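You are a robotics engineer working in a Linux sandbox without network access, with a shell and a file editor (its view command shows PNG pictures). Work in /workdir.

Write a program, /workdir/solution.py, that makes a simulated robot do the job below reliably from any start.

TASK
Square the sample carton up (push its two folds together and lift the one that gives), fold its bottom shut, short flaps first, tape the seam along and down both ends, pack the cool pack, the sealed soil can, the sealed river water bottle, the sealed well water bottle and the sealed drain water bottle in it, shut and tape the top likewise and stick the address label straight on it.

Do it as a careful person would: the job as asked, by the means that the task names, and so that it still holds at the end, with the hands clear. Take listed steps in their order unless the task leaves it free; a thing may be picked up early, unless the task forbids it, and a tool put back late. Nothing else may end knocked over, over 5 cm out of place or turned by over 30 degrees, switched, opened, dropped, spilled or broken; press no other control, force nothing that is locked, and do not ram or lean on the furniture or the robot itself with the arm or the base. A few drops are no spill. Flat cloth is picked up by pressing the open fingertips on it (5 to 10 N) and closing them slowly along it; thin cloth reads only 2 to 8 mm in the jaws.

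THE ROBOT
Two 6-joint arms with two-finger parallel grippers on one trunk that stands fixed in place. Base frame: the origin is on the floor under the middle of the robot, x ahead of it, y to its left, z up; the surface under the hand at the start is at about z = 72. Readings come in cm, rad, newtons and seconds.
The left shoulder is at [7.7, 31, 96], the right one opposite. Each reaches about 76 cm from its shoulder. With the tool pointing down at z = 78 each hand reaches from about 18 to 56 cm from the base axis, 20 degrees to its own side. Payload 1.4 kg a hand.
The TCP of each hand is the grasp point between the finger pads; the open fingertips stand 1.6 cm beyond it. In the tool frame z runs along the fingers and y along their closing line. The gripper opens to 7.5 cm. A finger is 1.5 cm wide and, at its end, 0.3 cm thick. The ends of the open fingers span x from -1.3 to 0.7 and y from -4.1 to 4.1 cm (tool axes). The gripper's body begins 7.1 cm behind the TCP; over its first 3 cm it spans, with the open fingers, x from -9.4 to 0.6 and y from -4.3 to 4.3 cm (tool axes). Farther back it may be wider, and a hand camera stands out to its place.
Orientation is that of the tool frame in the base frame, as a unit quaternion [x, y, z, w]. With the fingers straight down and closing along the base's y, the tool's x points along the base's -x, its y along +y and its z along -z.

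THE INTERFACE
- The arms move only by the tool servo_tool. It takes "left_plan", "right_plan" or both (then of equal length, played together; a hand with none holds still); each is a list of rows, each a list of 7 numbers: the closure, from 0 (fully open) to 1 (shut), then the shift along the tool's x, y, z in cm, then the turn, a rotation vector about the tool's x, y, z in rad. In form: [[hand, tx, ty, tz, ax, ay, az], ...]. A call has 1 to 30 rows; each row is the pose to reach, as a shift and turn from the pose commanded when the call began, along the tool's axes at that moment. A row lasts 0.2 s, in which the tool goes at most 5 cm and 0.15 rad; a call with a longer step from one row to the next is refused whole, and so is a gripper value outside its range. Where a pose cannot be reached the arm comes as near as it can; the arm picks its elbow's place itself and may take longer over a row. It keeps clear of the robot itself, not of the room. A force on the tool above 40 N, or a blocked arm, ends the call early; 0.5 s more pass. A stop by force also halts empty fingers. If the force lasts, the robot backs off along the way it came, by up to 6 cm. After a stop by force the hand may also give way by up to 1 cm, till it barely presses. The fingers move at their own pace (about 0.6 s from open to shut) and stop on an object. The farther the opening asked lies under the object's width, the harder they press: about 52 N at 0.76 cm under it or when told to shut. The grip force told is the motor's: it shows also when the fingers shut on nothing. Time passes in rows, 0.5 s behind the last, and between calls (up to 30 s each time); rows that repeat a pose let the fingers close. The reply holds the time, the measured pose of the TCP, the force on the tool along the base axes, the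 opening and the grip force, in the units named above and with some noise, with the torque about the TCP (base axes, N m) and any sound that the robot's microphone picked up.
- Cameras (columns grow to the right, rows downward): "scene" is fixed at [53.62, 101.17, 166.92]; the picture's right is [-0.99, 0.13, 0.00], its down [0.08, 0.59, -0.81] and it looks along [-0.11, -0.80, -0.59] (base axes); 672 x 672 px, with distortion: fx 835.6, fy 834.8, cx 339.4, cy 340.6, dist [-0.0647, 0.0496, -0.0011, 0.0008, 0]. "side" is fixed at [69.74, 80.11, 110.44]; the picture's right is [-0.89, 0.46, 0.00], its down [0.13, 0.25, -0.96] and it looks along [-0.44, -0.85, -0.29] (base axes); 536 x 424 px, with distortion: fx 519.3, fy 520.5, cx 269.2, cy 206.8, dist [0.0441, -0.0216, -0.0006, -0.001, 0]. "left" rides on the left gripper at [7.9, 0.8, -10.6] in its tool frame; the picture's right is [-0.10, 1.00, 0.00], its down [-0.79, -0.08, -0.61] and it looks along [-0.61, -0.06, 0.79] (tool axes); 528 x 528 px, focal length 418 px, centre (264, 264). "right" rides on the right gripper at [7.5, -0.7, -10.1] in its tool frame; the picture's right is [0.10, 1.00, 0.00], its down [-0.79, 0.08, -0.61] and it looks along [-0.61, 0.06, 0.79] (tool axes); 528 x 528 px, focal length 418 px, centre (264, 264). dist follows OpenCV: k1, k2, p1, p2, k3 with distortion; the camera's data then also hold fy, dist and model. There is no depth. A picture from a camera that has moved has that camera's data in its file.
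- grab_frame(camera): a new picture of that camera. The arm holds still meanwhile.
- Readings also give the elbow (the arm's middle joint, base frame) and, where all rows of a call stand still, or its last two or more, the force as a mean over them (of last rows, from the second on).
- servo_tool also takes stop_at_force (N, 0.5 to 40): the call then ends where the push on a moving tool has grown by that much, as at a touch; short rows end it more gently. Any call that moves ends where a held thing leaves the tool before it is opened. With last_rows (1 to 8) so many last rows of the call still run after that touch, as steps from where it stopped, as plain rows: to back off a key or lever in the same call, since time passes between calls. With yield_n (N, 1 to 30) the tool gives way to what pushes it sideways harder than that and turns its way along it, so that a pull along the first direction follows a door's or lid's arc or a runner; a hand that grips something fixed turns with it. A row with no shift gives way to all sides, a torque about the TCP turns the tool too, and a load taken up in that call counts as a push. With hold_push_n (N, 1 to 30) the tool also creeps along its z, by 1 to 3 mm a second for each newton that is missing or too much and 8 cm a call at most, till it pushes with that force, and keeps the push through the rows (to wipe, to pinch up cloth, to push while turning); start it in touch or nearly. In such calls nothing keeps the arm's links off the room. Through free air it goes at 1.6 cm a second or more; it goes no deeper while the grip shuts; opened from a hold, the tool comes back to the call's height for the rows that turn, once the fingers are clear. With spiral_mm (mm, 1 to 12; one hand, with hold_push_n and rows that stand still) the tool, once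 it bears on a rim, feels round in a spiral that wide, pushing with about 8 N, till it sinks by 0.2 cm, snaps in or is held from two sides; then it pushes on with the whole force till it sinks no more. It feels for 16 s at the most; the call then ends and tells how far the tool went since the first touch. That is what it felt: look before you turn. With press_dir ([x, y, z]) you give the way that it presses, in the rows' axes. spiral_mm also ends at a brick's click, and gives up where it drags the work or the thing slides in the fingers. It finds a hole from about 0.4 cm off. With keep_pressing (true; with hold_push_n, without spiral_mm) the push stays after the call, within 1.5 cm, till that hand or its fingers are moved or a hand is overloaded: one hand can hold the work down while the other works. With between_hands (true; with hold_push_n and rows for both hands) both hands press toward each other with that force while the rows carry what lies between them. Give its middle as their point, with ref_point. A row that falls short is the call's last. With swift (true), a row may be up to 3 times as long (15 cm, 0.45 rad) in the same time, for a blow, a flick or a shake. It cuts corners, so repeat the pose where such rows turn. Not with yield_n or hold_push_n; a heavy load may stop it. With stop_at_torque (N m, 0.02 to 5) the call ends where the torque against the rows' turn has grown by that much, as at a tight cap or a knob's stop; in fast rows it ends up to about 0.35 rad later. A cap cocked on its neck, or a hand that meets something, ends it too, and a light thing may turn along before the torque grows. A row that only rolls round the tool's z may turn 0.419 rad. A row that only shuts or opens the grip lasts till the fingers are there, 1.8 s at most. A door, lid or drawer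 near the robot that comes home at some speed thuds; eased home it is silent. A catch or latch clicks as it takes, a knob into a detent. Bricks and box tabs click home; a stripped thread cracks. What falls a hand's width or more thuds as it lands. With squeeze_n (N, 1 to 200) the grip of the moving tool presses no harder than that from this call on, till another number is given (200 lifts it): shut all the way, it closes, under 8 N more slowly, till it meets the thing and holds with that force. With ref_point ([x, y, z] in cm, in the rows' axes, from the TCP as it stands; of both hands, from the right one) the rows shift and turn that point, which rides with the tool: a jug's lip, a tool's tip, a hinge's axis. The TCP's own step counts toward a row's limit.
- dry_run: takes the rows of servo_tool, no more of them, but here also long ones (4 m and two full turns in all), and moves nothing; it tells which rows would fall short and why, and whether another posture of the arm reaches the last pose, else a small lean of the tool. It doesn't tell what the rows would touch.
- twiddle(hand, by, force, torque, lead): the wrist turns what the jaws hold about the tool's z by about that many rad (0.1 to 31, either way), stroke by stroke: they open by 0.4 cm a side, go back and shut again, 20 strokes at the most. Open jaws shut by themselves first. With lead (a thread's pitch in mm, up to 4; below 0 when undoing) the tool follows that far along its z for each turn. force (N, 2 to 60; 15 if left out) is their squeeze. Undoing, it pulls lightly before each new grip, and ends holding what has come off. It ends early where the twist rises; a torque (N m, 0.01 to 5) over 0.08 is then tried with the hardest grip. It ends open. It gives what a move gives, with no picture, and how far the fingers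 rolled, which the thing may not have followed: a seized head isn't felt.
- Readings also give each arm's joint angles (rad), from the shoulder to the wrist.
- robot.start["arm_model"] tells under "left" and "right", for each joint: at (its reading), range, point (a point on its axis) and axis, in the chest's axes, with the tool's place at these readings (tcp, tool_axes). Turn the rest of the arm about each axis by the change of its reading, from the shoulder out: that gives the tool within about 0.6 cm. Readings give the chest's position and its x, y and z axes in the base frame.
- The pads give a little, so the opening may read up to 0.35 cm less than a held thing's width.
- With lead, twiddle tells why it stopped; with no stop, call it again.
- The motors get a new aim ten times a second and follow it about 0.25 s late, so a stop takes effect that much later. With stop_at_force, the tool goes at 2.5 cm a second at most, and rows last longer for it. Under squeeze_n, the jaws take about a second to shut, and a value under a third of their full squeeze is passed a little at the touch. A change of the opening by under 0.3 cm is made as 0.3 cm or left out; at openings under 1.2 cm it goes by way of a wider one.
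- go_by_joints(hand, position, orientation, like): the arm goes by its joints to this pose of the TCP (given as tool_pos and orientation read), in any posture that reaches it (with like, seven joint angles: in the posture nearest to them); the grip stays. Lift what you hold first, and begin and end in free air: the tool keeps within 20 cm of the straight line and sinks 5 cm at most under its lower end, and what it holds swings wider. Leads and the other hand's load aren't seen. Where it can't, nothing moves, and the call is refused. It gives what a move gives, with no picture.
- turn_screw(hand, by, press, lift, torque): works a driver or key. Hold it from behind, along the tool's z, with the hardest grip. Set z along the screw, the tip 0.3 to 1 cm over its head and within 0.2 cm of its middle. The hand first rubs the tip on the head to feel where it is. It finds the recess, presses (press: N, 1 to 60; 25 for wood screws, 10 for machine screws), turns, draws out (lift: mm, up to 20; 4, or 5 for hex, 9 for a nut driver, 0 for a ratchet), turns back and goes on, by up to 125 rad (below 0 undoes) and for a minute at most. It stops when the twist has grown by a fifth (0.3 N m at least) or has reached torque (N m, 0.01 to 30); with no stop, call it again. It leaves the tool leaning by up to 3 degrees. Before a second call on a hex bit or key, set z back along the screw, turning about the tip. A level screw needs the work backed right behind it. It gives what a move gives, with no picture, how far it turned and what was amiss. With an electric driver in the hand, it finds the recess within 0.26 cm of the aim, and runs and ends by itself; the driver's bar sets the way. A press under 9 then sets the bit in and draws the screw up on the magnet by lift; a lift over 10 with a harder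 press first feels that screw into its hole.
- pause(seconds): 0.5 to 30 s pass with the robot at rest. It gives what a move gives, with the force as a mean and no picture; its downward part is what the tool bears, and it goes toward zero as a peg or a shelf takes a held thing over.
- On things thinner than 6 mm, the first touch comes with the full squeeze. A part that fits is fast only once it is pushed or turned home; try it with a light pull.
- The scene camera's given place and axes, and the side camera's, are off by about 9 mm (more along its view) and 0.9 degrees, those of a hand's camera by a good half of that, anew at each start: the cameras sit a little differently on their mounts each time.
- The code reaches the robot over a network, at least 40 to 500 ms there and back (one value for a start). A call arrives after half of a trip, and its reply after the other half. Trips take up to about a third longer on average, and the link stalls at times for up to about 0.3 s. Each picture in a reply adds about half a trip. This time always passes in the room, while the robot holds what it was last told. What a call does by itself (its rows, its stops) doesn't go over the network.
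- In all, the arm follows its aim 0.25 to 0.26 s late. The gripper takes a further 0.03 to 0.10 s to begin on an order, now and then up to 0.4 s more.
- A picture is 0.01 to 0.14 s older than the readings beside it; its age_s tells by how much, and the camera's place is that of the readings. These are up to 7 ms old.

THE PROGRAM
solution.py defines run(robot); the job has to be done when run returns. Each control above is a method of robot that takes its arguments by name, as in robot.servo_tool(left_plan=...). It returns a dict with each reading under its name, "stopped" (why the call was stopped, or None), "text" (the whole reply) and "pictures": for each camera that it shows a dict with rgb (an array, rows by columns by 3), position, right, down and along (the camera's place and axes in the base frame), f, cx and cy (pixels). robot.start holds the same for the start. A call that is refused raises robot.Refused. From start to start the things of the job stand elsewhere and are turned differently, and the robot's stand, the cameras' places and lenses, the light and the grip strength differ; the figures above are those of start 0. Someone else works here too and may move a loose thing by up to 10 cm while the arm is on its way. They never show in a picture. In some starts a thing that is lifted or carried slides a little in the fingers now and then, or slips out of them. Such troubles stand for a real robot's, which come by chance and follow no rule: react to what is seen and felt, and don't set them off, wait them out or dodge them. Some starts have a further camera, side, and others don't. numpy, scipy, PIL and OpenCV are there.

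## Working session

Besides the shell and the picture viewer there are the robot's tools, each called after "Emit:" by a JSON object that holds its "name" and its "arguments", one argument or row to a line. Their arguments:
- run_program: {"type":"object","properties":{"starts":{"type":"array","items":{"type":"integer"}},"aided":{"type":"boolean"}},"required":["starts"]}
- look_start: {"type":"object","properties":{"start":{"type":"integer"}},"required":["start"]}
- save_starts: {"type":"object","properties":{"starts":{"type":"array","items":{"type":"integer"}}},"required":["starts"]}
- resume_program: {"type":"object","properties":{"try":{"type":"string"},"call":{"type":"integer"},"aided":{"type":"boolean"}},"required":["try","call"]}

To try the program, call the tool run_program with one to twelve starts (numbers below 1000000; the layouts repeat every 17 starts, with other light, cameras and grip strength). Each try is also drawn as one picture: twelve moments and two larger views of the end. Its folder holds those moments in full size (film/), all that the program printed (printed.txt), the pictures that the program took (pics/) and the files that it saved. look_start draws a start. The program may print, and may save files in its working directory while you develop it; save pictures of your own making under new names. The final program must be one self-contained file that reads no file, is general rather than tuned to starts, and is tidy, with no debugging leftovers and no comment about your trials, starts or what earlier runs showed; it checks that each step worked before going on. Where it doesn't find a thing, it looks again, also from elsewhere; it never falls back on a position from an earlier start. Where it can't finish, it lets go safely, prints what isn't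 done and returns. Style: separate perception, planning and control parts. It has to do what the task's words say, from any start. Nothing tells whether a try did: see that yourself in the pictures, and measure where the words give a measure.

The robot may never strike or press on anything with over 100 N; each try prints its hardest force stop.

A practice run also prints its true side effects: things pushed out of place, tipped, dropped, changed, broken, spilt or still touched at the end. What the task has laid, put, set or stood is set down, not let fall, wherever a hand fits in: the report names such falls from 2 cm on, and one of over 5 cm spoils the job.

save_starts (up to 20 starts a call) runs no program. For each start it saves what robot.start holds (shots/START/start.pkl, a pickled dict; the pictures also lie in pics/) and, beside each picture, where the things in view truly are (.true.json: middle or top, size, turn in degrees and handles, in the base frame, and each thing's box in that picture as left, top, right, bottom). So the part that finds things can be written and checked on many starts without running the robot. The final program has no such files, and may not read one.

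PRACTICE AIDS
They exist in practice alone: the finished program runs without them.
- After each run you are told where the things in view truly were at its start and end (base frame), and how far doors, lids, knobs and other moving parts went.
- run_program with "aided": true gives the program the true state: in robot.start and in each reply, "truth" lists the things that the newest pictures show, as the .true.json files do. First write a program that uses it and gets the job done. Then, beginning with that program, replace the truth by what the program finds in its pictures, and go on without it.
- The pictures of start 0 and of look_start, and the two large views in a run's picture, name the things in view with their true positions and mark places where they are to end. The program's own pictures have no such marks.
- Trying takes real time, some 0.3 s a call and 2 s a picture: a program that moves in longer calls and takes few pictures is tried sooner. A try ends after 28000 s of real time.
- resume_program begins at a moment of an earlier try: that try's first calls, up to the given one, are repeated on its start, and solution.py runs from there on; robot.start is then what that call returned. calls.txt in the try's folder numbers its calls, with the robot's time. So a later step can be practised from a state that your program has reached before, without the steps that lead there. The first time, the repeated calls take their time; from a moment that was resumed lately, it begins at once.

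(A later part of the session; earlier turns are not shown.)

```bash
cd /workdir; ls; ls dev src; wc -l src/*.py; ls runs | tail -20
```

```text
dev
pics
runs
shots
solution.py
src
start0
tmp
dev:
__pycache__
arm.py
at.py
base.py
build
col.py
crop.py
ctl.py
devrun.py
dry.py
dups.py
ed.py
exp.py
fold.py
gun.py
kin.py
lg
lq
mont.py
resume.txt
show
sol.py
stub.py
summ
todo.py
todo_main.py

src:
a_geometry.py
b_robot.py
b_things.py
c_control.py
d_perception.py
e_planning.py
f_motions.py
g_gun.py
g_layout.py
h_items.py
j_worker.py
k_items.py
l_erect.py
m_fold.py
n_tape.py
o_turn.py
p_label.py
z_job.py
   222 src/a_geometry.py
   138 src/b_robot.py
   276 src/b_things.py
   229 src/c_control.py
   473 src/d_perception.py
   183 src/e_planning.py
   387 src/f_motions.py
    99 src/g_gun.py
   207 src/g_layout.py
   144 src/h_items.py
   260 src/j_worker.py
   107 src/k_items.py
   158 src/l_erect.py
   164 src/m_fold.py
   210 src/n_tape.py
    81 src/o_turn.py
    65 src/p_label.py
    96 src/z_job.py
  3499 total
132_start49
132_start51
132_start52
132_start56
133_start41
134_start56
135_start38
136_start53
136_start55
136_start57
136_start58
136_start61
136_start62
136_start63
136_start64
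136_start65
136_start66
136_start67
136_start69
140_start62
```

```bash
cd /workdir; cat src/o_turn.py; cat src/z_job.py
```

```text
class Turner(Taper):
    """Turning the carton over between both hands."""

    SQUEEZE, CARTON_WEIGHT = 5.0, 1.0
    LAG = 1.5                            # how far the foot of the box trails the hand that sets it down

    def lay_on_side(self):
        """Lift the box between two fingertips, so that it swings from its flaps onto its far wall."""
        hands, box = self.hands, self.world.carton
        styles = {hand: self.style(TURN_OVER[hand], box, work=swing_of(box)) for hand in HANDS}

        def clamp(place, stop, off=0.0, squeeze=0.0, lift=0.0):
            return {hand: pivot(place, hand, *stop, *styles[hand]).shifted(sign * off * place.u)
                    .pushing(lift * Z - sign * squeeze * place.u) for hand, sign in OUTWARD.items()}

        start, top, end = SWING
        self.approach(**clamp(box.place, start, off=4.5))
        self.confirm_box(*HANDS)
        hands.move(1.2, **clamp(box.place, start, off=1.5))
        hands.settle(*HANDS, within=0.3)
        hands.move(CREEP, **clamp(box.place, start))
        hands.move(ramp=0.7, **clamp(box.place, start, squeeze=self.SQUEEZE))
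        for place, stop in ((box.place, top), (self.work, np.add(end, (0, 1)))):
            self.check_clamp()
            hands.move(0.5, 3, rest=3, **clamp(place, stop, squeeze=self.SQUEEZE, lift=self.CARTON_WEIGHT / 2))
        hands.move(CREEP, **clamp(self.work, np.add(end, (0, -0.3)), squeeze=self.SQUEEZE))
        hands.move(ramp=0.7, **clamp(self.work, end))
        felt = after_swing(self.work.moved(v=sum(map(hands.lag, HANDS)) @ self.work.v / 2))
        hands.move(0.8, **clamp(self.work, end, off=4.5))
        self.world.carton = felt
        seen = self.find_box(1, 2, or_else=[box])
        if not seen.lying:
            raise Setback('the carton has not swung round')
        if seen.place.distance(felt.place) < 2:
            self.world.carton = seen.at(seen.place.toward(felt.place, 0.5))

    def set_upright(self):
        """Stand the lying box on its shut bottom at the work place."""
        lying, standing = self.world.carton, Box(self.work.moved(v=self.LAG), 90, on_flaps=False)
        self.park(LEFT)
        self.raise_by_flap(RIGHT, standing, *self.style(RAISE_BOX[RIGHT], (lying, standing)))
        if self.find_box(1, 6, or_else=[lying]).lying:
            raise Setback('the carton does not stand')

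    def turn_over(self):
        if self.world.carton.on_flaps:
            self.lay_on_side()
        if self.world.carton.lying:
            self.set_upright()

    def centre_box(self):
        """Slide the upright box back to the work place, between a fingertip on each end wall."""
        hands = self.hands
        for _ in range(3):
            box = self.world.carton
            off = max(box.place.distance(self.work) / 2.2, abs(wrap(box.place.yaw - self.work.yaw)) / 7)
            if off < 1 or box.lying or box.on_flaps:
                return
            goal = box.at(box.place.toward(self.work, min(1, 2.5 / off)))
            styles = {hand: self.style(BACK_WALL[hand], box, work=box.panels()) for hand in HANDS}

            def clamp(at, index, squeeze=0.0, drag=ZERO):
                return {hand: BACK_WALL[hand].way(at, *styles[hand])[index].pushing(drag - sign * squeeze * at.place.u)
                        for hand, sign in OUTWARD.items()}

            weight = self.CARTON_WEIGHT + sum(item.weight for item in self.world.packed)
            self.approach(**clamp(box, 0))
            hands.move(0.6, **clamp(box, 1))
            hands.move(ramp=0.7, **clamp(box, 1, self.SQUEEZE))
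            self.check_clamp()
            self.world.carton = goal
            hands.move(0.5, 2, **clamp(goal, 1, self.SQUEEZE, 0.3 * weight * unit(goal.place.origin - box.place.origin + 1e-6)))
            hands.move(1.0, ramp=0.7, **{hand: [clamp(goal, 1)[hand], clamp(goal, 0)[hand]] for hand in HANDS})
            self.find_box(1, 3)

    def check_clamp(self):
        lag = self.hands.lag(RIGHT) - self.hands.lag(LEFT)
        if abs(lag @ self.world.carton.place.u) > 2.5 or norm(lag) > 4:
            raise Setback('the carton is not between the hands')


class Job(Labeller):
    """The whole job. Each step goes by what was last seen, so that it can be begun again after a setback."""

    TRIES = 4

    def __init__(self, robot):
        super().__init__(robot)
        self.flat_place, self.steps_done = None, 0

    def steps(self):
        return [('find everything on the table', self.survey),
                ('make room', self.make_room),
                ('square the carton up', self.open_carton),
                ('stand it up', self.stand_up),
                ('fold the short bottom flaps', self.fold_shorts),
                ('fold the long bottom flaps', self.fold_longs),
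                ('tape the bottom', self.seal),
                ('turn the box over', self.turn_over),
                ('pack the samples', self.fill_box),
                ('fold the short top flaps', self.fold_shorts),
                ('fold the long top flaps', self.fold_longs),
                ('tape the top', self.seal),
                ('take the label', self.take_label),
                ('stick the label on', self.stick_label),
                ('put the tape gun back', self.return_gun)]

    def make_room(self):
        """Lay the gun ready, choose where to work and clear that space."""
        self.stage_gun()
        self.flat_place, self.work, self.zone = plan_layout(self.world, self.arms)
        self.clear(self.zone)
        self.park(*HANDS)

    def fill_box(self):
        self.zone = NO_SPHERES
        self.pack()

    def let_go(self):
        """Come out of whatever the hands were doing, put down what they hold, and park."""
        hands, world, carton = self.hands, self.world, self.world.carton
        with suppress(Setback):
            hands.relax(*HANDS)
        if self.holds_gun() and hands.gap(RIGHT) < 1:
            self.lose_gun()
        if carton is not world.flat:
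            world.carton = carton.at(angles=[0] * 4)                # flaps may spring up
        try:
            for hand in (RIGHT, LEFT):
                self.withdraw(hand)
            if self.holds_gun():
                self.park(LEFT)
                self.lay_gun()
            elif any(load.weight for load in hands.loads.values()):
                self.regain(self.carry)
            self.park(*HANDS)
        finally:
            world.carton = carton

    def take_step(self, name, step):
        """Returns whether the step has worked, at once or after setbacks."""
        for attempt in range(self.TRIES):
            try:
                if attempt:
                    self.let_go()
                if attempt and self.steps_done:
                    self.find_carton()
                if self.steps_done > 1:
                    self.check_things()
                    self.clear(self.zone)
                if self.steps_done > 7 and self.world.label_waiting and attempt < 2:
                    self.centre_box()
                step()
                return True
            except Setback as setback:
                print(f'Setback while trying to {name}: {setback}')
        return False

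    def run(self):
        for name, step in self.steps()[self.steps_done:]:
            if not self.take_step(name, step):
                break
            self.steps_done += 1
        with suppress(Setback):
            self.let_go()
            if self.world.gun_home and misplacement(self.world.gun.place, self.world.gun_home) > 0.9:
                self.return_gun()
        with suppress(Setback):
            self.let_go()
        left = [name for name, _ in self.steps()[self.steps_done:]]
        print('Not done: ' + '; '.join(left) if left else 'The carton is packed, taped and labelled.')


def run(robot):
    Job(robot).run()
```

```bash
cd /workdir; cat dev/stub.py; cat dev/devrun.py; cat dev/todo.py; cat dev/build; cat tmp/st.py
```

```text
import sys; sys.path.insert(0,'/workdir/dev')
def run(robot):
    import devrun; devrun.run(robot)
"""dev harness: logging, checkpoints, truth. dev/todo.py: RESUME=(try,call) or None; main(job)"""
import sys,os,glob,pickle,shutil,traceback,time
import sol
from sol import *
np.set_printoptions(precision=1,suppress=True,linewidth=200)
class Done(BaseException): pass
class S: n=0; truth={}; last={}; job=None; free=[]; pics=False; watch=False; shown={}; at=np.zeros(5)
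short=lambda n:n.replace('sample ','').replace('sealed ','').replace('red ','').replace('carton leaflet','leaflet')
def note(r):
    if 'truth' in r: S.last={short(x['name']):x for x in r['truth']}; S.truth.update(S.last)
f=lambda v,n=1:','.join(f'{x:.{n}f}' for x in v)
def where():
    fr=[x for x in traceback.extract_stack() if x.filename.endswith(('sol.py','todo.py')) and x.name not in ('call','send','play','move','follow','grip','take','relax','settle','travel','main','<lambda>')]
    return f'{fr[-1].name}:{fr[-1].lineno}' if fr else 'todo'
_call,_send=Hands.call,Hands.send
def call(s,name,**k):
    S.n+=1; r=_call(s,name,**k); note(r); S.reply=r
    if name=='go_by_joints': print(f'#{S.n} anchor',k['hand'],s.lag(k['hand']),r['stopped'],r['text'][:0])
    if name=='grab_frame' and S.pics: print(f'#{S.n} pic',k['camera'],where())
    return r
def send(s,rows,opt):
    err=''
    try: _send(s,rows,opt)
    except Stopped as e: err='STOP '+str(e)[:90]; raise
    finally:
        out=[]
        for h,(_,_,g) in rows[-1].items():
            p=s.pose(h); out.append(f"{h[0].upper()} {f(g.point(),0)} e{f(p.point()-g.point())} a{np.degrees(norm(to_rotvec(p.rot@g.rot.T))):.0f} g{s.gap(h):.1f}"+(f' F{f(g.wrench[:3],0)}' if g.wrench.any() else ''))
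            if not g.wrench.any() and not s.loads[h].weight and not err: S.free.append((h,s.arms[h].solve(*s.command[h])[0],s.read_joints(h),s.drag[h].copy(),where()))
            if h==RIGHT and s.loads[h].weight>3 and isinstance(S.job.world.carton,Box): b=S.job.world.carton; out.append('roller '+f(b.place.local(p.point(HELD_ROLLER))-b.top*Z)+roller_truth(b))
        x=[l[:110] for l in S.reply['text'].split('\n') if not l.startswith(('t:','stops so far','stopped in','left_','right_','chest','left joints allow','right joints allow','head pan'))]
        print(f'#{S.n}',where(),' | '.join(out),err,*x)
        if S.watch and 'carton' in S.last: flaps(True)
Hands.call,Hands.send=call,send
_take=Packer.take_item
def take_item(s,c): print('carry',c.item.name,c.hand,c.dip,c.shift,round(c.pick_head),c.foot,c.set_head,round(c.merit,1),c.final); return _take(s,c)
Packer.take_item=take_item
mark=lambda r:[r['t']/20,*r['left_tool_pos'],*r['right_tool_pos'],*r['left_orientation'],*r['right_orientation']]
def lookup(r):
    best=(9e9,)
    for p in sorted(glob.glob('/workdir/runs/*/state/index.txt')):
        for l in open(p):
            n,*m=map(float,l.split()); d=norm(np.array(m)-mark(r))
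            if d<best[0]+.002: best=d,p.replace('index.txt',f'{int(n)}.pkl'),int(n)
    print('resume',best); assert best[0]<6,best; return best[1:]
def checkpoint(tag=''):
    os.makedirs('state',exist_ok=True); h=S.job.hands; r,h.robot=h.robot,None; h.reading={k:v for k,v in h.reading.items() if k!='pictures'}
    pickle.dump((S.job.__dict__,S.truth,S.last),open(f'state/{S.n}.pkl','wb')); h.robot=r
    open('state/index.txt','a').write(' '.join(map(str,[S.n,*mark(h.reading)]))+'\n'); print(f'== checkpoint {S.n} {tag} t={h.reading["t"]:.0f}')
def snap(cam='scene'): S.job.hands.call('grab_frame',camera=cam)
def say(*a): print(*a); print(*a,file=S.out)
def off(thing):
    x=S.truth.get(thing.name)
    if x is None or thing.place is None: return np.full(3,np.nan)
    d=thing.place.numbers-[*x['centre'][:2],x['yaw']]; return np.r_[d[:2],wrap(d[2],thing.period) if thing.period else 0]
def flaps(news=False):
    c=S.truth['carton']; s=f"   T {c['centre']} yaw {c['yaw']:.0f} tilt {c['tilt']}{'' if 'carton' in S.last else ' (old)'} |"
    for k,x in sorted(S.last.items()):
        if 'now' in x and k.startswith('carton'):
            w=k.split()[1:]; key=w[0][0].upper()+w[1][0]
            if not news or abs(S.shown.get(key,0)-x['now'])>1.5: s+=' '+key+f"={x['now']:.0f}"; S.shown[key]=x['now']
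    now=np.r_[c['centre'],c['yaw']/4,c['tilt']/4]
    if not news or not s.endswith('|') or norm(now-S.at)>.35: print(s); S.at=now
def upgrade(w):
    for t in [*w.things(),w.flat]:
        if isinstance(t,Thing): t.is_long=t.radius>12
    for b in w.bottles:
        if not isinstance(b,Bottle): p=b.place; b.__class__=Bottle; b.__init__(b.name,{'r':BLUE,'w':GREEN,'d':RED}[b.name[0]]); b.place=p
def run(robot):
    for n in ('todo','sol'): shutil.copy(f'/workdir/dev/{n}.py',f'{n}_copy.py')
    S.out=sys.stdout; sys.stdout=open('log.txt','w',buffering=1)
    import todo
    try:
        cls=getattr(sol,'Job',Worker)
        if robot.start.get('t',1)>0.01:
            p,n=lookup(robot.start); d,S.truth,S.last=pickle.load(open(p,'rb'))
            S.job=cls.__new__(cls); S.job.__dict__.update(d); S.job.hands.robot=robot; S.n=n; upgrade(S.job.world); c=S.job.world.carton; S.job.hands.__dict__.setdefault('adrift',set()); vars(S.job.eyes).setdefault('greys',{k:np.array([.04,-.09,0]) for k in S.job.eyes.told_mounts}); S.job.__dict__.setdefault('last_seen',c if c is S.job.world.flat else c.at())
        else: S.job=cls(robot); note(robot.start)
        todo.main(S.job)
    except Done: pass
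    except Exception:
        say('ABORT',''.join(traceback.format_exception(*sys.exc_info())[-3:])[-600:])
        try: snap()
        except Exception: pass
    finally:
        checkpoint('end'); pickle.dump(S.free,open('free.pkl','wb')); sys.stdout=S.out
def true_box(box):
    T=S.truth; c={k:np.array(T['carton'+k]['centre']) if 'carton'+k in S.last else None for k in ('',' back wall',' left wall',' right wall')}
    f,b,l,r=c.values(); yaw=T['carton']['yaw']
    if box.lying:
        sh=[x['now'] for k,x in S.last.items() if k in('carton left wall','carton right wall')]
        return np.array([*T['carton']['centre'][:2],yaw,sh[0] if sh else np.nan,0,0,0,0])
    mid=(f+b)/2 if f is not None and b is not None else (l+r)/2 if l is not None and r is not None else np.full(3,np.nan)
    yaw=box.place.yaw+wrap(yaw-box.place.yaw,180); sh=[x['now'] for k,x in S.last.items() if k in('carton left wall','carton right wall')]
    s=(bearing(b-f)-yaw)%180 if f is not None and b is not None else np.nan
    end='bottom' if box.on_flaps else 'top'; names=('right','back','left','front') if box.on_flaps else ('right','front','left','back')
    return np.array([*mid[:2],yaw,s]+[S.last.get(f'carton {n} {end} flap',{}).get('now',np.nan) for n in names])
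def boxerr(tag=''):
    b=S.job.world.carton; t=true_box(b); print('   box',tag,b.numbers,'err',b.numbers-t,S.job.scores.get('box'))

def roller_truth(b): return ''
from devrun import *
STOP=None
def things(j): print('   off',*[f'{t.name[:5]}{off(t)}' for t in j.world.things() if isinstance(t,Thing) and norm(np.nan_to_num(off(t))*[1,1,.2])>1.3])
_step,_fb,_find,_let=Job.take_step,Worker.find_box,Worker.find,Job.let_go
def take_step(j,name,step):
    S.watch=2<=j.steps_done<=11 and j.steps_done!=8; t=time.process_time()
    ok=_step(j,name,step)
    if j.steps_done==0: print({k[:5]:np.round(v,2).tolist() for k,v in j.scores.items()},j.residual)
    if j.steps_done==1 and ok: print('F',j.flat_place.moved(8).numbers,'W',j.work.numbers,'gun',j.world.gun.place.numbers,j.world.gun_home.numbers)
    if j.steps_done in (6,11) and ok: ends(j)
    if j.steps_done==12: print(j.hold,j.scores.get('peeled'))
    if j.steps_done==13: snap(); print(S.truth['address label'],j.world.carton.numbers)
    things(j); j.steps_done+=ok; checkpoint(f'{j.steps_done} {name} {"" if ok else "FAILED"} cpu={time.process_time()-t:.0f}'); j.steps_done-=ok
    if j.steps_done+1==STOP: raise Done
    return ok
def ends(j):
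    b=j.world.carton; out=[]
    for hand,s in ((RIGHT,1),(LEFT,-1)):
        arm=j.arms[hand]; c=b.place.at(s*END_U,0,b.top-4); n=s*b.place.u
        q,seen,eyes=sample_views(arm,j.eyes.mount(hand),c[None],(18,30),j.world.solids(),j.hands.spheres(OTHER[hand]),3000)
        x,y,_=np.moveaxis(image_points(arm,j.eyes.mount(hand),q,c[None]),-1,0)
        sc=unit(eyes-c)@n-3*((abs(x[:,0])>.4)|(y[:,0]<-.4)|(y[:,0]>-.1))
        j.travel(hand,q[sc.argmax()],FULL_GAP); p=j.eyes.take(hand); rgb=S.reply['pictures'][hand]['rgb']; j.park(hand)
        vv,hh=np.meshgrid(np.arange(-9,9,.05),np.arange(1,-11,-.05)); P=b.place.world(np.dstack([0*vv+s*END_U,s*vv,b.top+hh]))
        px=p.project(P); px=(px[0] if isinstance(px,tuple) else px).astype(np.float32)
        im=cv2.remap(np.ascontiguousarray(rgb[...,::-1]),px[...,0],px[...,1],cv2.INTER_LINEAR)
        for d in range(0,11): cv2.line(im,(0,20+20*d),(25 if d%5==0 else 12,20+20*d),(0,255,255),1)
        out.append(im)
    cv2.imwrite(f'ends{j.steps_done+1}.png',np.hstack(out))
def find_box(j,*a,**k):
    try: return _fb(j,*a,**k)
    finally:
        try: boxerr()
        except Exception as e: print('   box ?',e)
def find(j,t,*a,**k):
    try: return _find(j,t,*a,**k)
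    finally: print('   find',t.name,t.place.numbers,'err',off(t),np.round(j.scores.get(t.name,0),2).tolist())
_check=Worker.check_things
def check_things(j):
    before={t.name:t.place for t in j.world.loose()}; _check(j)
    for t in j.world.loose():
        if t.place.distance(before[t.name])>1: print('MOVED',t.name,t.place.numbers-before[t.name].numbers,getattr(t,'lying',''))
Worker.check_things=check_things
def let_go(j): snap(); return _let(j)
Job.take_step,Worker.find_box,Worker.find,Job.let_go=take_step,find_box,find,let_go
def main(j):
    w=j.world
    if os.path.exists('/workdir/dev/once.py'): exec(open('/workdir/dev/once.py').read(),{**globals(),'j':j,'w':w,'hands':j.hands})
    j.run()
#!/bin/bash
# builds dev/sol.py from src; "build final" also writes solution.py
cat /workdir/src/[a-z]_*.py > /workdir/dev/sol.py
if [ "$1" = final ]; then cp /workdir/dev/sol.py /workdir/solution.py; else cp /workdir/dev/stub.py /workdir/solution.py; fi
python3 -m py_compile /workdir/dev/sol.py
python3 /workdir/dev/dups.py
import sys,pickle,glob,time; sys.path.insert(0,'/workdir/dev')
import sol
from sol import *
from plan import why
np.set_printoptions(precision=1,suppress=True,linewidth=220)
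def load(run,n=None):
    d=sorted(glob.glob(f'/workdir/runs/{run}*'))[-1]
    n=n or max(int(p.split('/')[-1][:-4]) for p in glob.glob(d+'/state/*.pkl'))
    s,T,L=pickle.load(open(f'{d}/state/{n}.pkl','rb')); j=Job.__new__(Job); j.__dict__.update(s); [setattr(t,'is_long',t.radius>12) for t in [*j.world.things(),j.world.flat] if isinstance(t,Thing)]; vars(j.eyes).setdefault('greys',{k:np.array([.04,-.09,0]) for k in j.eyes.told_mounts}); return j,T
import json
def picture(j,path,posture=None):
    d=json.load(open(path[:-4]+'.json')); d['rgb']=cv2.imread(path)[...,::-1]; name=path[:-4].split('_')[-1]
    class R:
        Refused=Exception
        def grab_frame(s,camera): return {'pictures':{camera:d},'text':''}
    j.hands.robot=R(); return j.eyes.take(name)
import os
def frames(run):
    run=sorted(glob.glob('/workdir/runs/'+run+'*'))[-1]
    calls=[int(l.split()[0]) for l in open(run+'/calls.txt') if 'grab_frame' in l]
    fs=[f for f in sorted(glob.glob(run+'/pics/*.png'),key=lambda f:int(os.path.basename(f).split('_')[0])) if '/000_' not in f]
    return dict(zip(calls[len(calls)-len(fs):],fs))
def proj(p,P):
    px=p.project(P); return px[0] if isinstance(px,tuple) else px
```

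```bash
cd /workdir; dev/show TURN_OVER SWING pivot swing_of after_swing RAISE_BOX BACK_WALL Motion; cat src/e_planning.py
```

```text
# f_motions.py
class Motion:
    """A step of one hand. way(subject, *style) gives its targets; the styles come best first.
    An awkward style counts as having less room, so it is used only where no other will do.
    """
    def __init__(self, hand, way, *choices, awkward=lambda *style: False):
        self.hand, self.way, self.styles = hand, way, list(itertools.product(*choices))
        self.awkward = np.array([awkward(*style) for style in self.styles])
    def rate(self, arm, subject, solids, frames=(HOME,), work=(), **conditions):
        """For each frame by which the subject may be moved: the best style and the room along its way."""
        ways = [self.way(subject, *style) for style in self.styles]
        pos, rot, gap = (np.array([[getattr(target, part) for target in way] for way in ways])
                         for part in ('pos', 'rot', 'gap'))
        rooms = np.full((len(frames), len(ways)), 1.5 + room_at_work(pos, rot, gap, work).min(-1) if work else 9.0)
        fit = rooms[0] > min(1.5, rooms.max() - 0.5) if work else rooms[0] > 0
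        origins = np.array([frame.origin for frame in frames])[:, None, None]
        axes = np.array([frame.rot for frame in frames])[:, None, None]
        for batch in np.array_split(np.arange(len(frames)), min(len(frames), 1 + len(frames) * pos.size // 30000)):
            poses = origins[batch] + apply(axes[batch], pos[fit] - HOME.origin), axes[batch] @ rot[fit]
            cells = np.ix_(batch, fit)
            rooms[cells] = np.minimum(rooms[cells], ease(arm, *poses, gap[fit], solids, **conditions).min(-1))
        rooms = np.where(self.awkward, np.minimum(rooms, np.clip(0.4 * rooms, 0, 1)), rooms)
        best = (np.minimum(rooms, 3) - 0.3 * np.linspace(0, 1, len(ways)) - 99 * ~fit).argmax(-1)
        return [self.styles[index] for index in best], rooms[np.arange(len(frames)), best]
    def sweep(self, subject, style):
        """The spheres of the hand along its way."""
        centres = np.vstack([hand_spheres(target.pos, target.rot, target.gap) for target in self.way(subject, *style)])
        return np.c_[centres, np.resize(HAND[:, 3], len(centres))]
# f_motions.py
def after_swing(place):
    return Box(place.moved(v=SWING[-1][0] + 1.3), 90, lying=True, on_flaps=False)
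# f_motions.py
def pivot(place, hand, v, height, head, dip, roll):
    sign = OUTWARD[hand]
    rot = place.aim(END[hand] + 180 - sign * head, dip, sign * roll)
    return Target.tip(place.at(sign * (END_U + 0.3), v, height), rot, 0)
# f_motions.py
def swing_of(box):
    """The space that the box takes while it is turned over."""
    return [Solid.on(box.place, (-END_U, END_U), (-15, 14), (0, 30))]
# =====================================================================================================
# Planning
# =====================================================================================================

PARKED = np.array([-0.6, 0.0, 1.35, 1.1, 1.57, 0.0])
RANDOM = np.random.default_rng(1)
PAST_TIP = np.flatnonzero(FROM_TIP > 2.4)                           # spheres that must never touch the work
TAPER = np.clip(FROM_TIP / 10, 0.3, 1)[PAST_TIP]                    # near the tips less room will do
JOINT_SWEEP = np.array([45, 45, 38, 24, 18, 10.0])                  # cm that the hand goes for one rad


class World:
    """Everything on the table, as last seen."""

    def __init__(self):
        self.table = self.gun_home = None
        self.label_waiting = True
        self.leaflet, self.feeder, self.gun, self.flat = Leaflet(), make_feeder(), make_gun(), make_flat_carton()
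        self.carton = self.flat                 # a Box, once it is open
        self.bottles = [Bottle(f'{water} water bottle', colour)
                        for water, colour in (('river', BLUE), ('well', GREEN), ('drain', RED))]
        self.items, self.packed = [make_cool_pack(), make_can()] + self.bottles, []

    def things(self):
        return [self.leaflet, self.feeder, self.gun, self.carton] + self.items

    def loose(self):
        """The things that somebody might move, and that are still needed."""
        return [self.gun] + [self.feeder] * self.label_waiting + self.items

    def in_box(self, item):
        box = self.carton
        return (box is not self.flat and not box.on_flaps and not box.lying
                and np.all(np.abs(box.place.local(item.place.origin)[:2]) < (HALF_LENGTH - 1, HALF_WIDTH - 1)))

    def fixtures(self):
        """The obstacles that have to stay where they are."""
        return self.solids(self.carton, *self.items)

    def solids(self, *without):
        """All obstacles but these things. Until the leaflet is found, all space at its height is one."""
        if self.leaflet.place is None:
            return [Solid([60, 0, TABLE_Z], [200, 200, Leaflet.HEIGHT + 1])]
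        return self.table.surroundings() + [solid for thing in self.things() if thing.place is not None
                                            and thing not in without for solid in thing.solids()]


def room_left(arm, q, gap, solids, other=None, held=(), work=()):
    """How much room (cm) an arm has in these postures; only the fingertips may touch the table.

    `other` holds the other arm's spheres, `held` those of a load in the tool frame; `work` is a bar to the arm alone.
    """
    spheres = arm.spheres(q, gap)
    room = [trunk_clearance(spheres) - 1.5, clearance(spheres, RADII, solids),
            clearance(spheres[..., len(HAND):, :], RADII[len(HAND):], work) + 2,
            ((spheres[..., PAST_TIP, 2] - RADII[PAST_TIP] - TABLE_Z) / TAPER).min(-1)]
    if other is not None:
        room.append(separation(spheres, WIDE_RADII, *other))
    if len(held):
        pos, rot = arm.pose(q)
        load = pos[..., None, :] + held[:, :3] @ np.swapaxes(rot, -1, -2)
        links = slice(len(HAND) + 4, None)
        room += [clearance(load, held[:, 3], [*solids, *TRUNK, *SHOULDERS]),
                 (load[..., 2] - held[:, 3] - TABLE_Z).min(-1),
                 separation(load, held[:, 3], spheres[..., links, :], RADII[links])]
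        if other is not None:
            room.append(separation(load, held[:, 3], *other))
    return np.min(room, 0)


def room_at_work(pos, rot, gap, work):
    """How much room a hand has at solids that only its fingertips may touch."""
    own = PAST_TIP < len(HAND)
    spheres, radii = hand_spheres(pos, rot, gap)[..., PAST_TIP[own], :], RADII[PAST_TIP[own]]
    return np.min([((solid.distance(spheres) - radii) / TAPER[own]).min(-1) for solid in work], 0)


def ease(arm, pos, rot, gap, solids, **conditions):
    """Like room_left, for poses of the tool; nearness to the joints' limits counts as lack of room."""
    q, leeway = arm.solve(pos, rot)
    room, gap = np.array(20 * leeway), np.broadcast_to(gap, leeway.shape).ravel()
    able = np.flatnonzero(leeway > 0)
    for batch in np.array_split(able, 1 + len(able) // 800) if len(able) else ():
        room.flat[batch] = np.minimum(room.flat[batch],
                                      room_left(arm, q.reshape(-1, 6)[batch], gap[batch], solids, **conditions))
    return room


def plan_route(arm, start, goal, room, wanted=3.0):
    """Postures from start to goal between which `room` (a function of postures) stays ample."""
    ends = np.array([start, goal])
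    end_room = np.minimum(room(ends), wanted) - 0.4

    def slack(q):
        away = (np.abs(q[..., None, :] - ends) * JOINT_SWEEP).max(-1)
        outward = arm.chain(q)[0][..., 4, :] - arm.base
        radial = (outward * heading(np.degrees(arm.sign * q[..., 0]))).sum(-1)
        return np.minimum(room(q) - np.minimum(wanted, (end_room + 0.1 * away).min(-1)), radial - 5)

    def free(a, b):
        line = np.linspace(a, b, 3 + int(norm((b - a) * JOINT_SWEEP) / 1.5))
        return slack(line[::6]).min() > 0 and slack(line).min() > 0

    if free(start, goal):
        return [start, goal]
    nodes = [ends]
    for pos, rot in zip(*arm.pose(ends)):
        shifts = grid((0, 4, 9, 16), (0, 4, 9, 16))[1:] @ [Z, -rot[:, 2]]
        q, leeway = arm.solve(pos + shifts, rot)
        nodes.append(q[leeway > 0.02])
    for spread in (0.15, 0.3, 0.6):
        nodes.append(start + RANDOM.uniform(-0.2, 1.2, (90, 1)) * (goal - start) + RANDOM.normal(0, spread, (90, 6))
                     - spread * np.array([0, 0.8, 0.3, 0, 0, 0]))
    nodes = np.vstack(nodes)
    nodes = nodes[((slack(nodes) > 0) & (arm.leeway(nodes) > 0.05)) | (np.arange(len(nodes)) < 2)]
    cost, checked = norm((nodes[:, None] - nodes) * JOINT_SWEEP) + 6, set()
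    cost[0, 1] = cost[1, 0] = np.inf
    for _ in range(700):
        before = dijkstra(cost, indices=1, return_predecessors=True)[1]
        if before[0] < 0:
            break
        route = [0]
        while route[-1] != 1:
            route.append(before[route[-1]])
        for a, b in zip(route, route[1:]):
            if (a, b) not in checked and not free(nodes[a], nodes[b]):
                cost[a, b] = cost[b, a] = np.inf
                break
            checked.add((a, b))
        else:
            return list(nodes[route])
    if wanted > 1.6:
        return plan_route(arm, start, goal, room, wanted / 2)
    raise Setback('no free way for the arm')


# ---- views

def in_sight(eyes, points, solids):
    """Whether no solid stands between each eye (n, 3) and each point (m, 3)."""
    shares = np.linspace(0.05, 0.9, 18)[:, None]
    lines = eyes[:, None, None] + shares * (points[:, None] - eyes[:, None, None])
    return clearance(lines, 0.0, [*solids, *TRUNK, *SHOULDERS]) > 0.6


def image_points(arm, mount, q, points):
    """Where points (m, 3) fall in a hand's camera: x / z, y / z and z, for each posture."""
    pos, rot = arm.pose(q)
    seen = (points - (pos + rot @ mount[0])[:, None]) @ (rot @ mount[1])
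    return np.concatenate([seen[..., :2] / np.maximum(seen[..., 2:], 1), seen[..., 2:]], -1)


def sample_views(arm, mount, points, distances, solids, other, count=3000, lowest=35):
    """Free postures whose camera looks at one of the points, and which of the points each one sees."""
    rise = np.degrees(np.arcsin(RANDOM.uniform(sin(lowest), 1, count)))
    axes = aim(RANDOM.uniform(0, 360, count), rise, RANDOM.uniform(0, 360, count))
    eye = RANDOM.choice(points, count) - RANDOM.uniform(*distances, (count, 1)) * axes[..., 2]
    rot = axes @ spin(0, -0.22) @ mount[1].T
    pos = eye - rot @ mount[0]
    free = ease(arm, pos, rot, FULL_GAP, solids, other=other) > 3.5
    q = arm.solve(pos[free], rot[free])[0]
    x, y, depth = np.moveaxis(image_points(arm, mount, q, points), -1, 0)
    framed = (depth > 10) & (np.abs(x) < 0.54) & (y > -0.54) & (y < np.where(np.abs(x) < 0.17, 0.2, -0.15))
    return q, framed, eye[free]


def calibration_views(arm, mount, landmarks, solids, other, count):
    """Postures whose views of the landmarks tell the most about the joints' offsets."""
    q, seen, eyes = sample_views(arm, mount, landmarks, (22, 48), solids, other)
    seen &= in_sight(eyes, landmarks, solids)
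    base = image_points(arm, mount, q, landmarks)
    changes = [image_points(arm, mount, q + step, landmarks) for step in np.diag(OFFSET_SPREAD)]
    changes += [image_points(arm, mount, q, landmarks + shift) for shift in (X, Y)]
    slopes = (np.stack(changes, -1) - base[..., None])[:, :, :2] * (300 * seen[..., None, None])
    news, known, chosen = np.einsum('nmia,nmib->nab', slopes, slopes), np.eye(8), []
    for _ in range(min(count, len(q))):
        best = np.trace(np.linalg.inv(known + news)[:, :6, :6] * np.outer(*[OFFSET_SPREAD * JOINT_SWEEP] * 2),
                        axis1=1, axis2=2).argmin()
        chosen.append(q[best])
        known, news[best] = known + news[best], 0
    return sorted(chosen, key=lambda posture: posture[5])
```

```bash
cd /workdir; sed -n '/^SWING/,/^RAISE_BOX/p' src/f_motions.py | head -60; grep -n "TURN_OVER\|BACK_WALL\|RAISE_BOX" src/*.py; dev/summ 136_start66 | tail -30; grep -n "checkpoint 298" runs/136_start66/log.txt
```

```text
SWING = (-4.0, 11.85), (0.0, 17.7), (1.2, 12.35)                    # the fingertips' way, as (v, height)


def after_swing(place):
    return Box(place.moved(v=SWING[-1][0] + 1.3), 90, lying=True, on_flaps=False)


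def pivot(place, hand, v, height, head, dip, roll):
    sign = OUTWARD[hand]
    rot = place.aim(END[hand] + 180 - sign * head, dip, sign * roll)
    return Target.tip(place.at(sign * (END_U + 0.3), v, height), rot, 0)


def turn_over(hand):
    return lambda box, *style: [pivot(box.place, hand, *stop, *style).shifted(OUTWARD[hand] * off * box.place.u)
                                for stop, off in zip(SWING, (3, 0, 0))]


def swing_of(box):
    """The space that the box takes while it is turned over."""
    return [Solid.on(box.place, (-END_U, END_U), (-15, 14), (0, 30))]


TURN_OVER = {hand: Motion(hand, turn_over(hand), (0, 20, 35, 50, 65), (22, 30, 45, 55), (0, 30, 60, 90, -60))
             for hand in HANDS}

# Labelling. The left hand holds the label's free end between an upper and a lower finger.

LABEL_FREE = 9.8                         # how far the label reaches beyond the fingertips
LABEL_V = 3.5                            # its place beside the seam


def on_label(along, point, dip, aside, skew, roll):
    """The hand at a point of the label's middle line; a hold is how far aside of it, how askew and how rolled."""
    return Target.tip(point + aside * along.v, turn(along.v, dip) @ along.aim(skew, 0, roll), 0)


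def peel_label(feeder, dip, *hold):
    along = feeder.moved(yaw=90)
    grip = on_label(along, along.at(LABEL_LENGTH / 2 - LABEL_FREE, 0, LABEL_HEIGHT - 0.2), dip, *hold)
    return [grip.backed(4).opened(3), grip.opened(3)] + [grip.shifted(up * Z - back * along.u) for back, up in ((9, 7), (8, 14))]


def laying_label(box, angle, *hold):
    """The hand when the label slopes at this angle from where its far end belongs."""
    point = box.place.at(LABEL_LENGTH / 2 - LABEL_FREE * cos(angle), LABEL_V, box.top + LABEL_FREE * sin(angle))
    return on_label(box.place, point, 34, *hold)


def lay_label(box, *hold):
    high, low = laying_label(box, 45, *hold), laying_label(box, 7, *hold)
    return [high.raised(6), high, low, low.shifted(-5 * box.place.u)]


def label_load(*hold):
    hand = on_label(HOME, ZERO, 0, *hold)
    points = grid((3, 6, 8.5), (-2.3, 2.3), (0,)) @ spin(1, 0.15).T
    return Load(0.02, TIP, np.c_[in_hand(hand, points), np.full(len(points), 1.8)])


src/f_motions.py:134:FORK_FLAP, RAISE_BOX = ({hand: Motion(hand, way, *FORK_STYLES, awkward=lambda dip, *_: dip > 50) for hand in HANDS}
src/f_motions.py:194:BACK_WALL = {hand: Motion(hand, back_wall(hand), (0, 25, 50, 70), (28, 40, 55), (0, 60, -60)) for hand in HANDS}
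src/f_motions.py:345:TURN_OVER = {hand: Motion(hand, turn_over(hand), (0, 20, 35, 50, 65), (22, 30, 45, 55), (0, 30, 60, 90, -60))
src/g_layout.py:28:        steps += [(FOLD_SHORT[hand], {'work': all_but_flap(box, END[hand])}), (BACK_WALL[hand], {'work': box.panels()})]
src/g_layout.py:54:    turning = [(motion, {'work': swing_of(box)}) for motion in TURN_OVER.values()]
src/g_layout.py:56:                           ((after_swing(HOME), box.upright()), [(RAISE_BOX[RIGHT], {})])):
src/g_layout.py:67:        zone = np.vstack([as_spheres(place.world(floor), BERTH), as_spheres(holding.world(foot), BERTH), TURN_OVER[LEFT].sweep(box.at(place), (0, 22, 0)),
src/g_layout.py:68:                          TURN_OVER[RIGHT].sweep(box.at(place), (50, 45, 30))])
src/g_layout.py:129:            (style,), (ease_of_arm,) = RAISE_BOX[hand].rate(arms[hand], (lying, standing), solids)
src/m_fold.py:38:        way = self.way(BACK_WALL[hand], box, work=box.panels())
src/o_turn.py:12:        styles = {hand: self.style(TURN_OVER[hand], box, work=swing_of(box)) for hand in HANDS}
src/o_turn.py:43:        self.raise_by_flap(RIGHT, standing, *self.style(RAISE_BOX[RIGHT], (lying, standing)))
src/o_turn.py:62:            styles = {hand: self.style(BACK_WALL[hand], box, work=box.panels()) for hand in HANDS}
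src/o_turn.py:65:                return {hand: BACK_WALL[hand].way(at, *styles[hand])[index].pushing(drag - sign * squeeze * at.place.u)
--- 136_start66: 1@44 2@76 3@115 4@128 5@180 6@209 7@298 7@378 end@390 
Setback while trying to turn the box over: the carton is not between the hands
Setback while trying to turn the box over: the carton is not between the hands
Setback while trying to turn the box over: the carton is not between the hands
Setback while trying to turn the box over: the carton is not between the hands
== checkpoint 378 7 turn the box over FAILED cpu=5 t=1026
Not done: turn the box over; pack the samples; fold the short top flaps; fold the long top flaps; tape the top; take the label; stick the label on; pu
312:== checkpoint 298 7 tape the bottom  cpu=4 t=821
```

```bash
cd /workdir; sed -n '305,375p' runs/136_start66/log.txt | cut -c1-230; ls runs/136_start66/pics | tail -30
```

```text
   box  [ 43.7 -18.4 -53.6  87.4  90.1  89.8  89.8  90. ] err [-1.3  0.9  2.4 -1.4  0.1 -0.5 -0.2 -0.2] (np.float64(0.9178571428571428), 2)
#292 ends:23 R 49,-35,92 e0.0,0.0,-0.1 a0 g7.5 
#294 park:2373 R 38,-50,109 e0.1,0.0,-0.1 a1 g7.5 
#295 park:2373 R 37,-51,111 e0.1,-0.1,-0.0 a0 g7.5 
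#296 ends:23 L 33,-6,92 e-0.1,-0.0,0.2 a0 g7.5 
#298 park:2373 L 37,51,111 e-0.0,0.2,-0.1 a0 g7.5 
   off leafl[-0.8  1.6  1.3] addre[-1.8  1.   1.2] tape [-0.2  1.4  2.9] cool [-2.3 -0.1  1. ] soil [-2.1  0.8  0. ] river[-1.8  0.8  0. ] well [-1.4  1.2  0. ] drain[-2.   0.5  0. ]
== checkpoint 298 7 tape the bottom  cpu=4 t=821
#300 approach:2382 L 31,-7,84 e-0.1,0.1,-0.1 a0 g0.0 
#301 approach:2382 R 50,-34,84 e0.1,0.2,0.1 a0 g0.0 
#305 lay_on_side:3242 L 32,-10,84 e-0.1,0.0,0.0 a0 g0.0 | R 49,-32,84 e-0.2,0.2,-0.4 a1 g0.0 
#306 lay_on_side:3243 R 49,-32,84 e0.1,0.1,-0.1 a0 g0.0 
#307 lay_on_side:3244 L 33,-11,84 e-0.1,-0.0,0.1 a0 g0.0 | R 48,-31,84 e0.0,0.1,-0.1 a1 g0.0 
#308 lay_on_side:3245 L 33,-11,84 e0.1,-0.0,0.1 a0 g0.0 F3,-4,0 | R 48,-31,84 e-0.1,0.3,-0.0 a1 g0.0 F-3,4,0 
#309 lay_on_side:3248 L 36,-9,90 e0.6,-0.8,1.5 a4 g0.0 F3,-4,0 | R 51,-28,90 e-1.1,1.9,1.4 a4 g0.0 F-3,4,0 
   T [47.0, -19.2, 88.5] yaw -64 tilt 180 |
Setback while trying to turn the box over: the carton is not between the hands
#311 let_go:3411 L 36,-9,90 e0.2,-0.4,0.6 a1 g0.0 | R 51,-28,90 e0.1,0.8,0.7 a1 g0.0 
#312 withdraw:2389 R 51,-28,90 e0.1,0.7,0.7 a1 g1.6 
#313 withdraw:2397 R 50,-32,92 e0.2,0.0,0.5 a1 g1.6 
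#314 withdraw:2389 L 36,-9,90 e0.2,-0.4,0.6 a1 g1.6 
#315 withdraw:2397 L 34,-5,91 e-0.1,-0.0,-0.0 a0 g1.6 
#316 park:2373 L 37,51,111 e-0.1,0.0,-0.4 a0 g1.6 
#317 park:2373 R 37,-51,111 e0.0,-0.0,-0.1 a0 g1.6 
#319 look_at:2424 R 29,-23,117 e0.1,0.1,-0.1 a0 g7.5 
   box  [ 41.9 -20.5 -62.5  88.9  90.   85.6  87.7  90. ] err [-5.1 -1.1  1.5  nan  nan  nan -2.2 -0.2] (np.float64(0.7777777777777778), 2)
#322 approach:2382 L 31,-8,84 e-0.2,0.0,-0.2 a1 g0.0 
#323 approach:2382 R 46,-37,84 e0.1,-0.0,0.1 a0 g0.0 
#324 approach:2382 R 46,-37,84 e0.1,-0.0,0.1 a0 g0.0 
#328 lay_on_side:3242 L 32,-10,84 e-0.0,-0.1,0.2 a0 g0.0 | R 45,-34,84 e-0.2,0.2,-0.4 a1 g0.0 
#329 lay_on_side:3243 R 45,-34,84 e0.1,0.1,0.2 a1 g0.0 
#330 lay_on_side:3244 L 33,-12,84 e-0.1,0.1,0.1 a0 g0.0 | R 44,-33,84 e-0.1,0.1,-0.1 a1 g0.0 
#331 lay_on_side:3245 L 33,-12,84 e0.3,-0.5,0.9 a2 g0.0 F2,-4,0 | R 44,-33,84 e-0.7,1.1,0.4 a3 g0.0 F-2,4,0 
   T [48.9, -19.1, 88.5] yaw -71 tilt 180 | Lt=8 Rt=5
#332 lay_on_side:3248 L 36,-10,90 e0.6,-1.5,2.6 a6 g0.0 F2,-4,0 | R 48,-31,90 e-1.3,2.2,1.4 a6 g0.0 F-2,4,0 
   T [50.8, -17.5, 88.5] yaw -78 tilt 180 | Lt=0 Rt=1
Setback while trying to turn the box over: the carton is not between the hands
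#334 let_go:3411 L 36,-10,90 e0.2,-0.6,1.0 a2 g0.0 | R 48,-31,90 e0.0,0.7,0.5 a2 g0.0 
#335 withdraw:2389 R 48,-31,90 e0.1,0.7,0.5 a2 g1.6 
#336 withdraw:2389 L 36,-10,90 e0.2,-0.5,0.9 a1 g1.6 
#337 withdraw:2397 L 34,-6,91 e0.0,-0.0,-0.0 a0 g1.6 
#338 park:2373 L 37,51,111 e0.1,0.0,0.0 a0 g1.6 
#339 park:2373 R 37,-51,111 e-0.0,-0.1,-0.2 a1 g1.6 
#341 look_at:2424 R 33,-31,113 e0.0,-0.1,0.1 a0 g7.5 
#342 look_at:2424 R 32,-30,114 e0.0,-0.0,0.0 a0 g7.5 
   box  [ 45.1 -18.7 -76.1  93.6  90.   86.2  90.1  87.5] err [ nan  nan  1.9  nan  0.1  nan  nan -2.7] (np.float64(0.8347107438016529), 2)
#345 approach:2382 L 37,-4,84 e-0.3,0.0,-0.1 a0 g0.0 
#346 approach:2382 R 45,-36,84 e-0.2,-0.1,-0.1 a0 g0.0 
#350 lay_on_side:3242 L 38,-6,84 e-0.1,-0.0,0.0 a0 g0.0 | R 45,-33,84 e-0.3,0.1,-0.4 a1 g0.0 
#351 lay_on_side:3243 R 45,-33,84 e-0.0,0.0,-0.0 a0 g0.0 
#352 lay_on_side:3244 L 38,-8,84 e-0.2,0.1,-0.2 a1 g0.0 | R 44,-32,84 e-0.1,-0.0,-0.4 a1 g0.0 
   T [50.7, -17.9, 88.5] yaw -77 tilt 180 |
#353 lay_on_side:3245 L 38,-8,84 e0.1,-0.8,0.8 a2 g0.0 F1,-5,0 | R 44,-32,84 e-0.6,1.1,0.2 a3 g0.0 F-1,5,0 
   T [54.0, -18.1, 88.5] yaw -80 tilt 180 | Lt=6 Rt=5
#354 lay_on_side:3248 L 42,-7,90 e-0.1,-1.5,1.7 a5 g0.0 F1,-5,0 | R 48,-31,90 e-0.8,1.9,0.5 a6 g0.0 F-1,5,0 
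   T [56.3, -17.4, 88.5] yaw -88 tilt 180 | Lt=0 Rt=1
Setback while trying to turn the box over: the carton is not between the hands
#356 let_go:3411 L 42,-7,90 e0.1,-0.4,0.7 a2 g0.0 | R 48,-31,90 e0.1,0.6,0.4 a1 g0.0 
#357 withdraw:2389 R 48,-31,90 e0.2,0.6,0.5 a1 g1.6 
#358 withdraw:2397 R 47,-34,91 e0.1,-0.0,0.2 a0 g1.6 
#359 withdraw:2397 R 47,-34,97 e0.5,-0.4,-0.3 a1 g1.6 
   T [56.3, -17.4, 88.5] yaw -88 tilt 180 | Bt=1
#360 withdraw:2389 L 42,-7,90 e0.2,-0.3,0.7 a2 g1.6 
#361 withdraw:2397 L 41,-3,91 e-0.0,-0.0,-0.2 a0 g1.6 
#362 park:2373 L 37,51,111 e0.1,0.2,-0.1 a1 g1.6 
#363 park:2373 R 37,-51,111 e-0.0,-0.0,-0.2 a0 g1.6 
#365 look_at:2424 R 35,-29,111 e0.0,-0.1,-0.1 a0 g7.5 
   box  [ 50.1 -17.9 -85.8  89.5  87.   41.7  84.1  89.4] err [ nan  nan  2.2  nan -2.9  nan  nan -0.8] (np.float64(0.6510263929618768), 2)
#368 approach:2382 L 45,-2,84 e-0.2,-0.3,0.0 a0 g0.0 
#369 approach:2382 R 47,-35,84 e0.1,0.1,0.1 a0 g0.0 
#370 approach:2382 R 47,-35,84 e0.1,0.1,0.1 a0 g0.0 
374_scene.json
374_scene.png
377_right.json
377_right.png
378_scene.json
378_scene.png
381_scene.json
381_scene.png
382_left.json
382_left.png
383_right.json
383_right.png
389_scene.json
389_scene.png
398_scene.json
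398_scene.png
400_right.json
400_right.png
401_scene.json
401_scene.png
405_scene.json
405_scene.png
406_left.json
406_left.png
407_right.json
407_right.png
413_scene.json
413_scene.png
421_scene.json
421_scene.png
```

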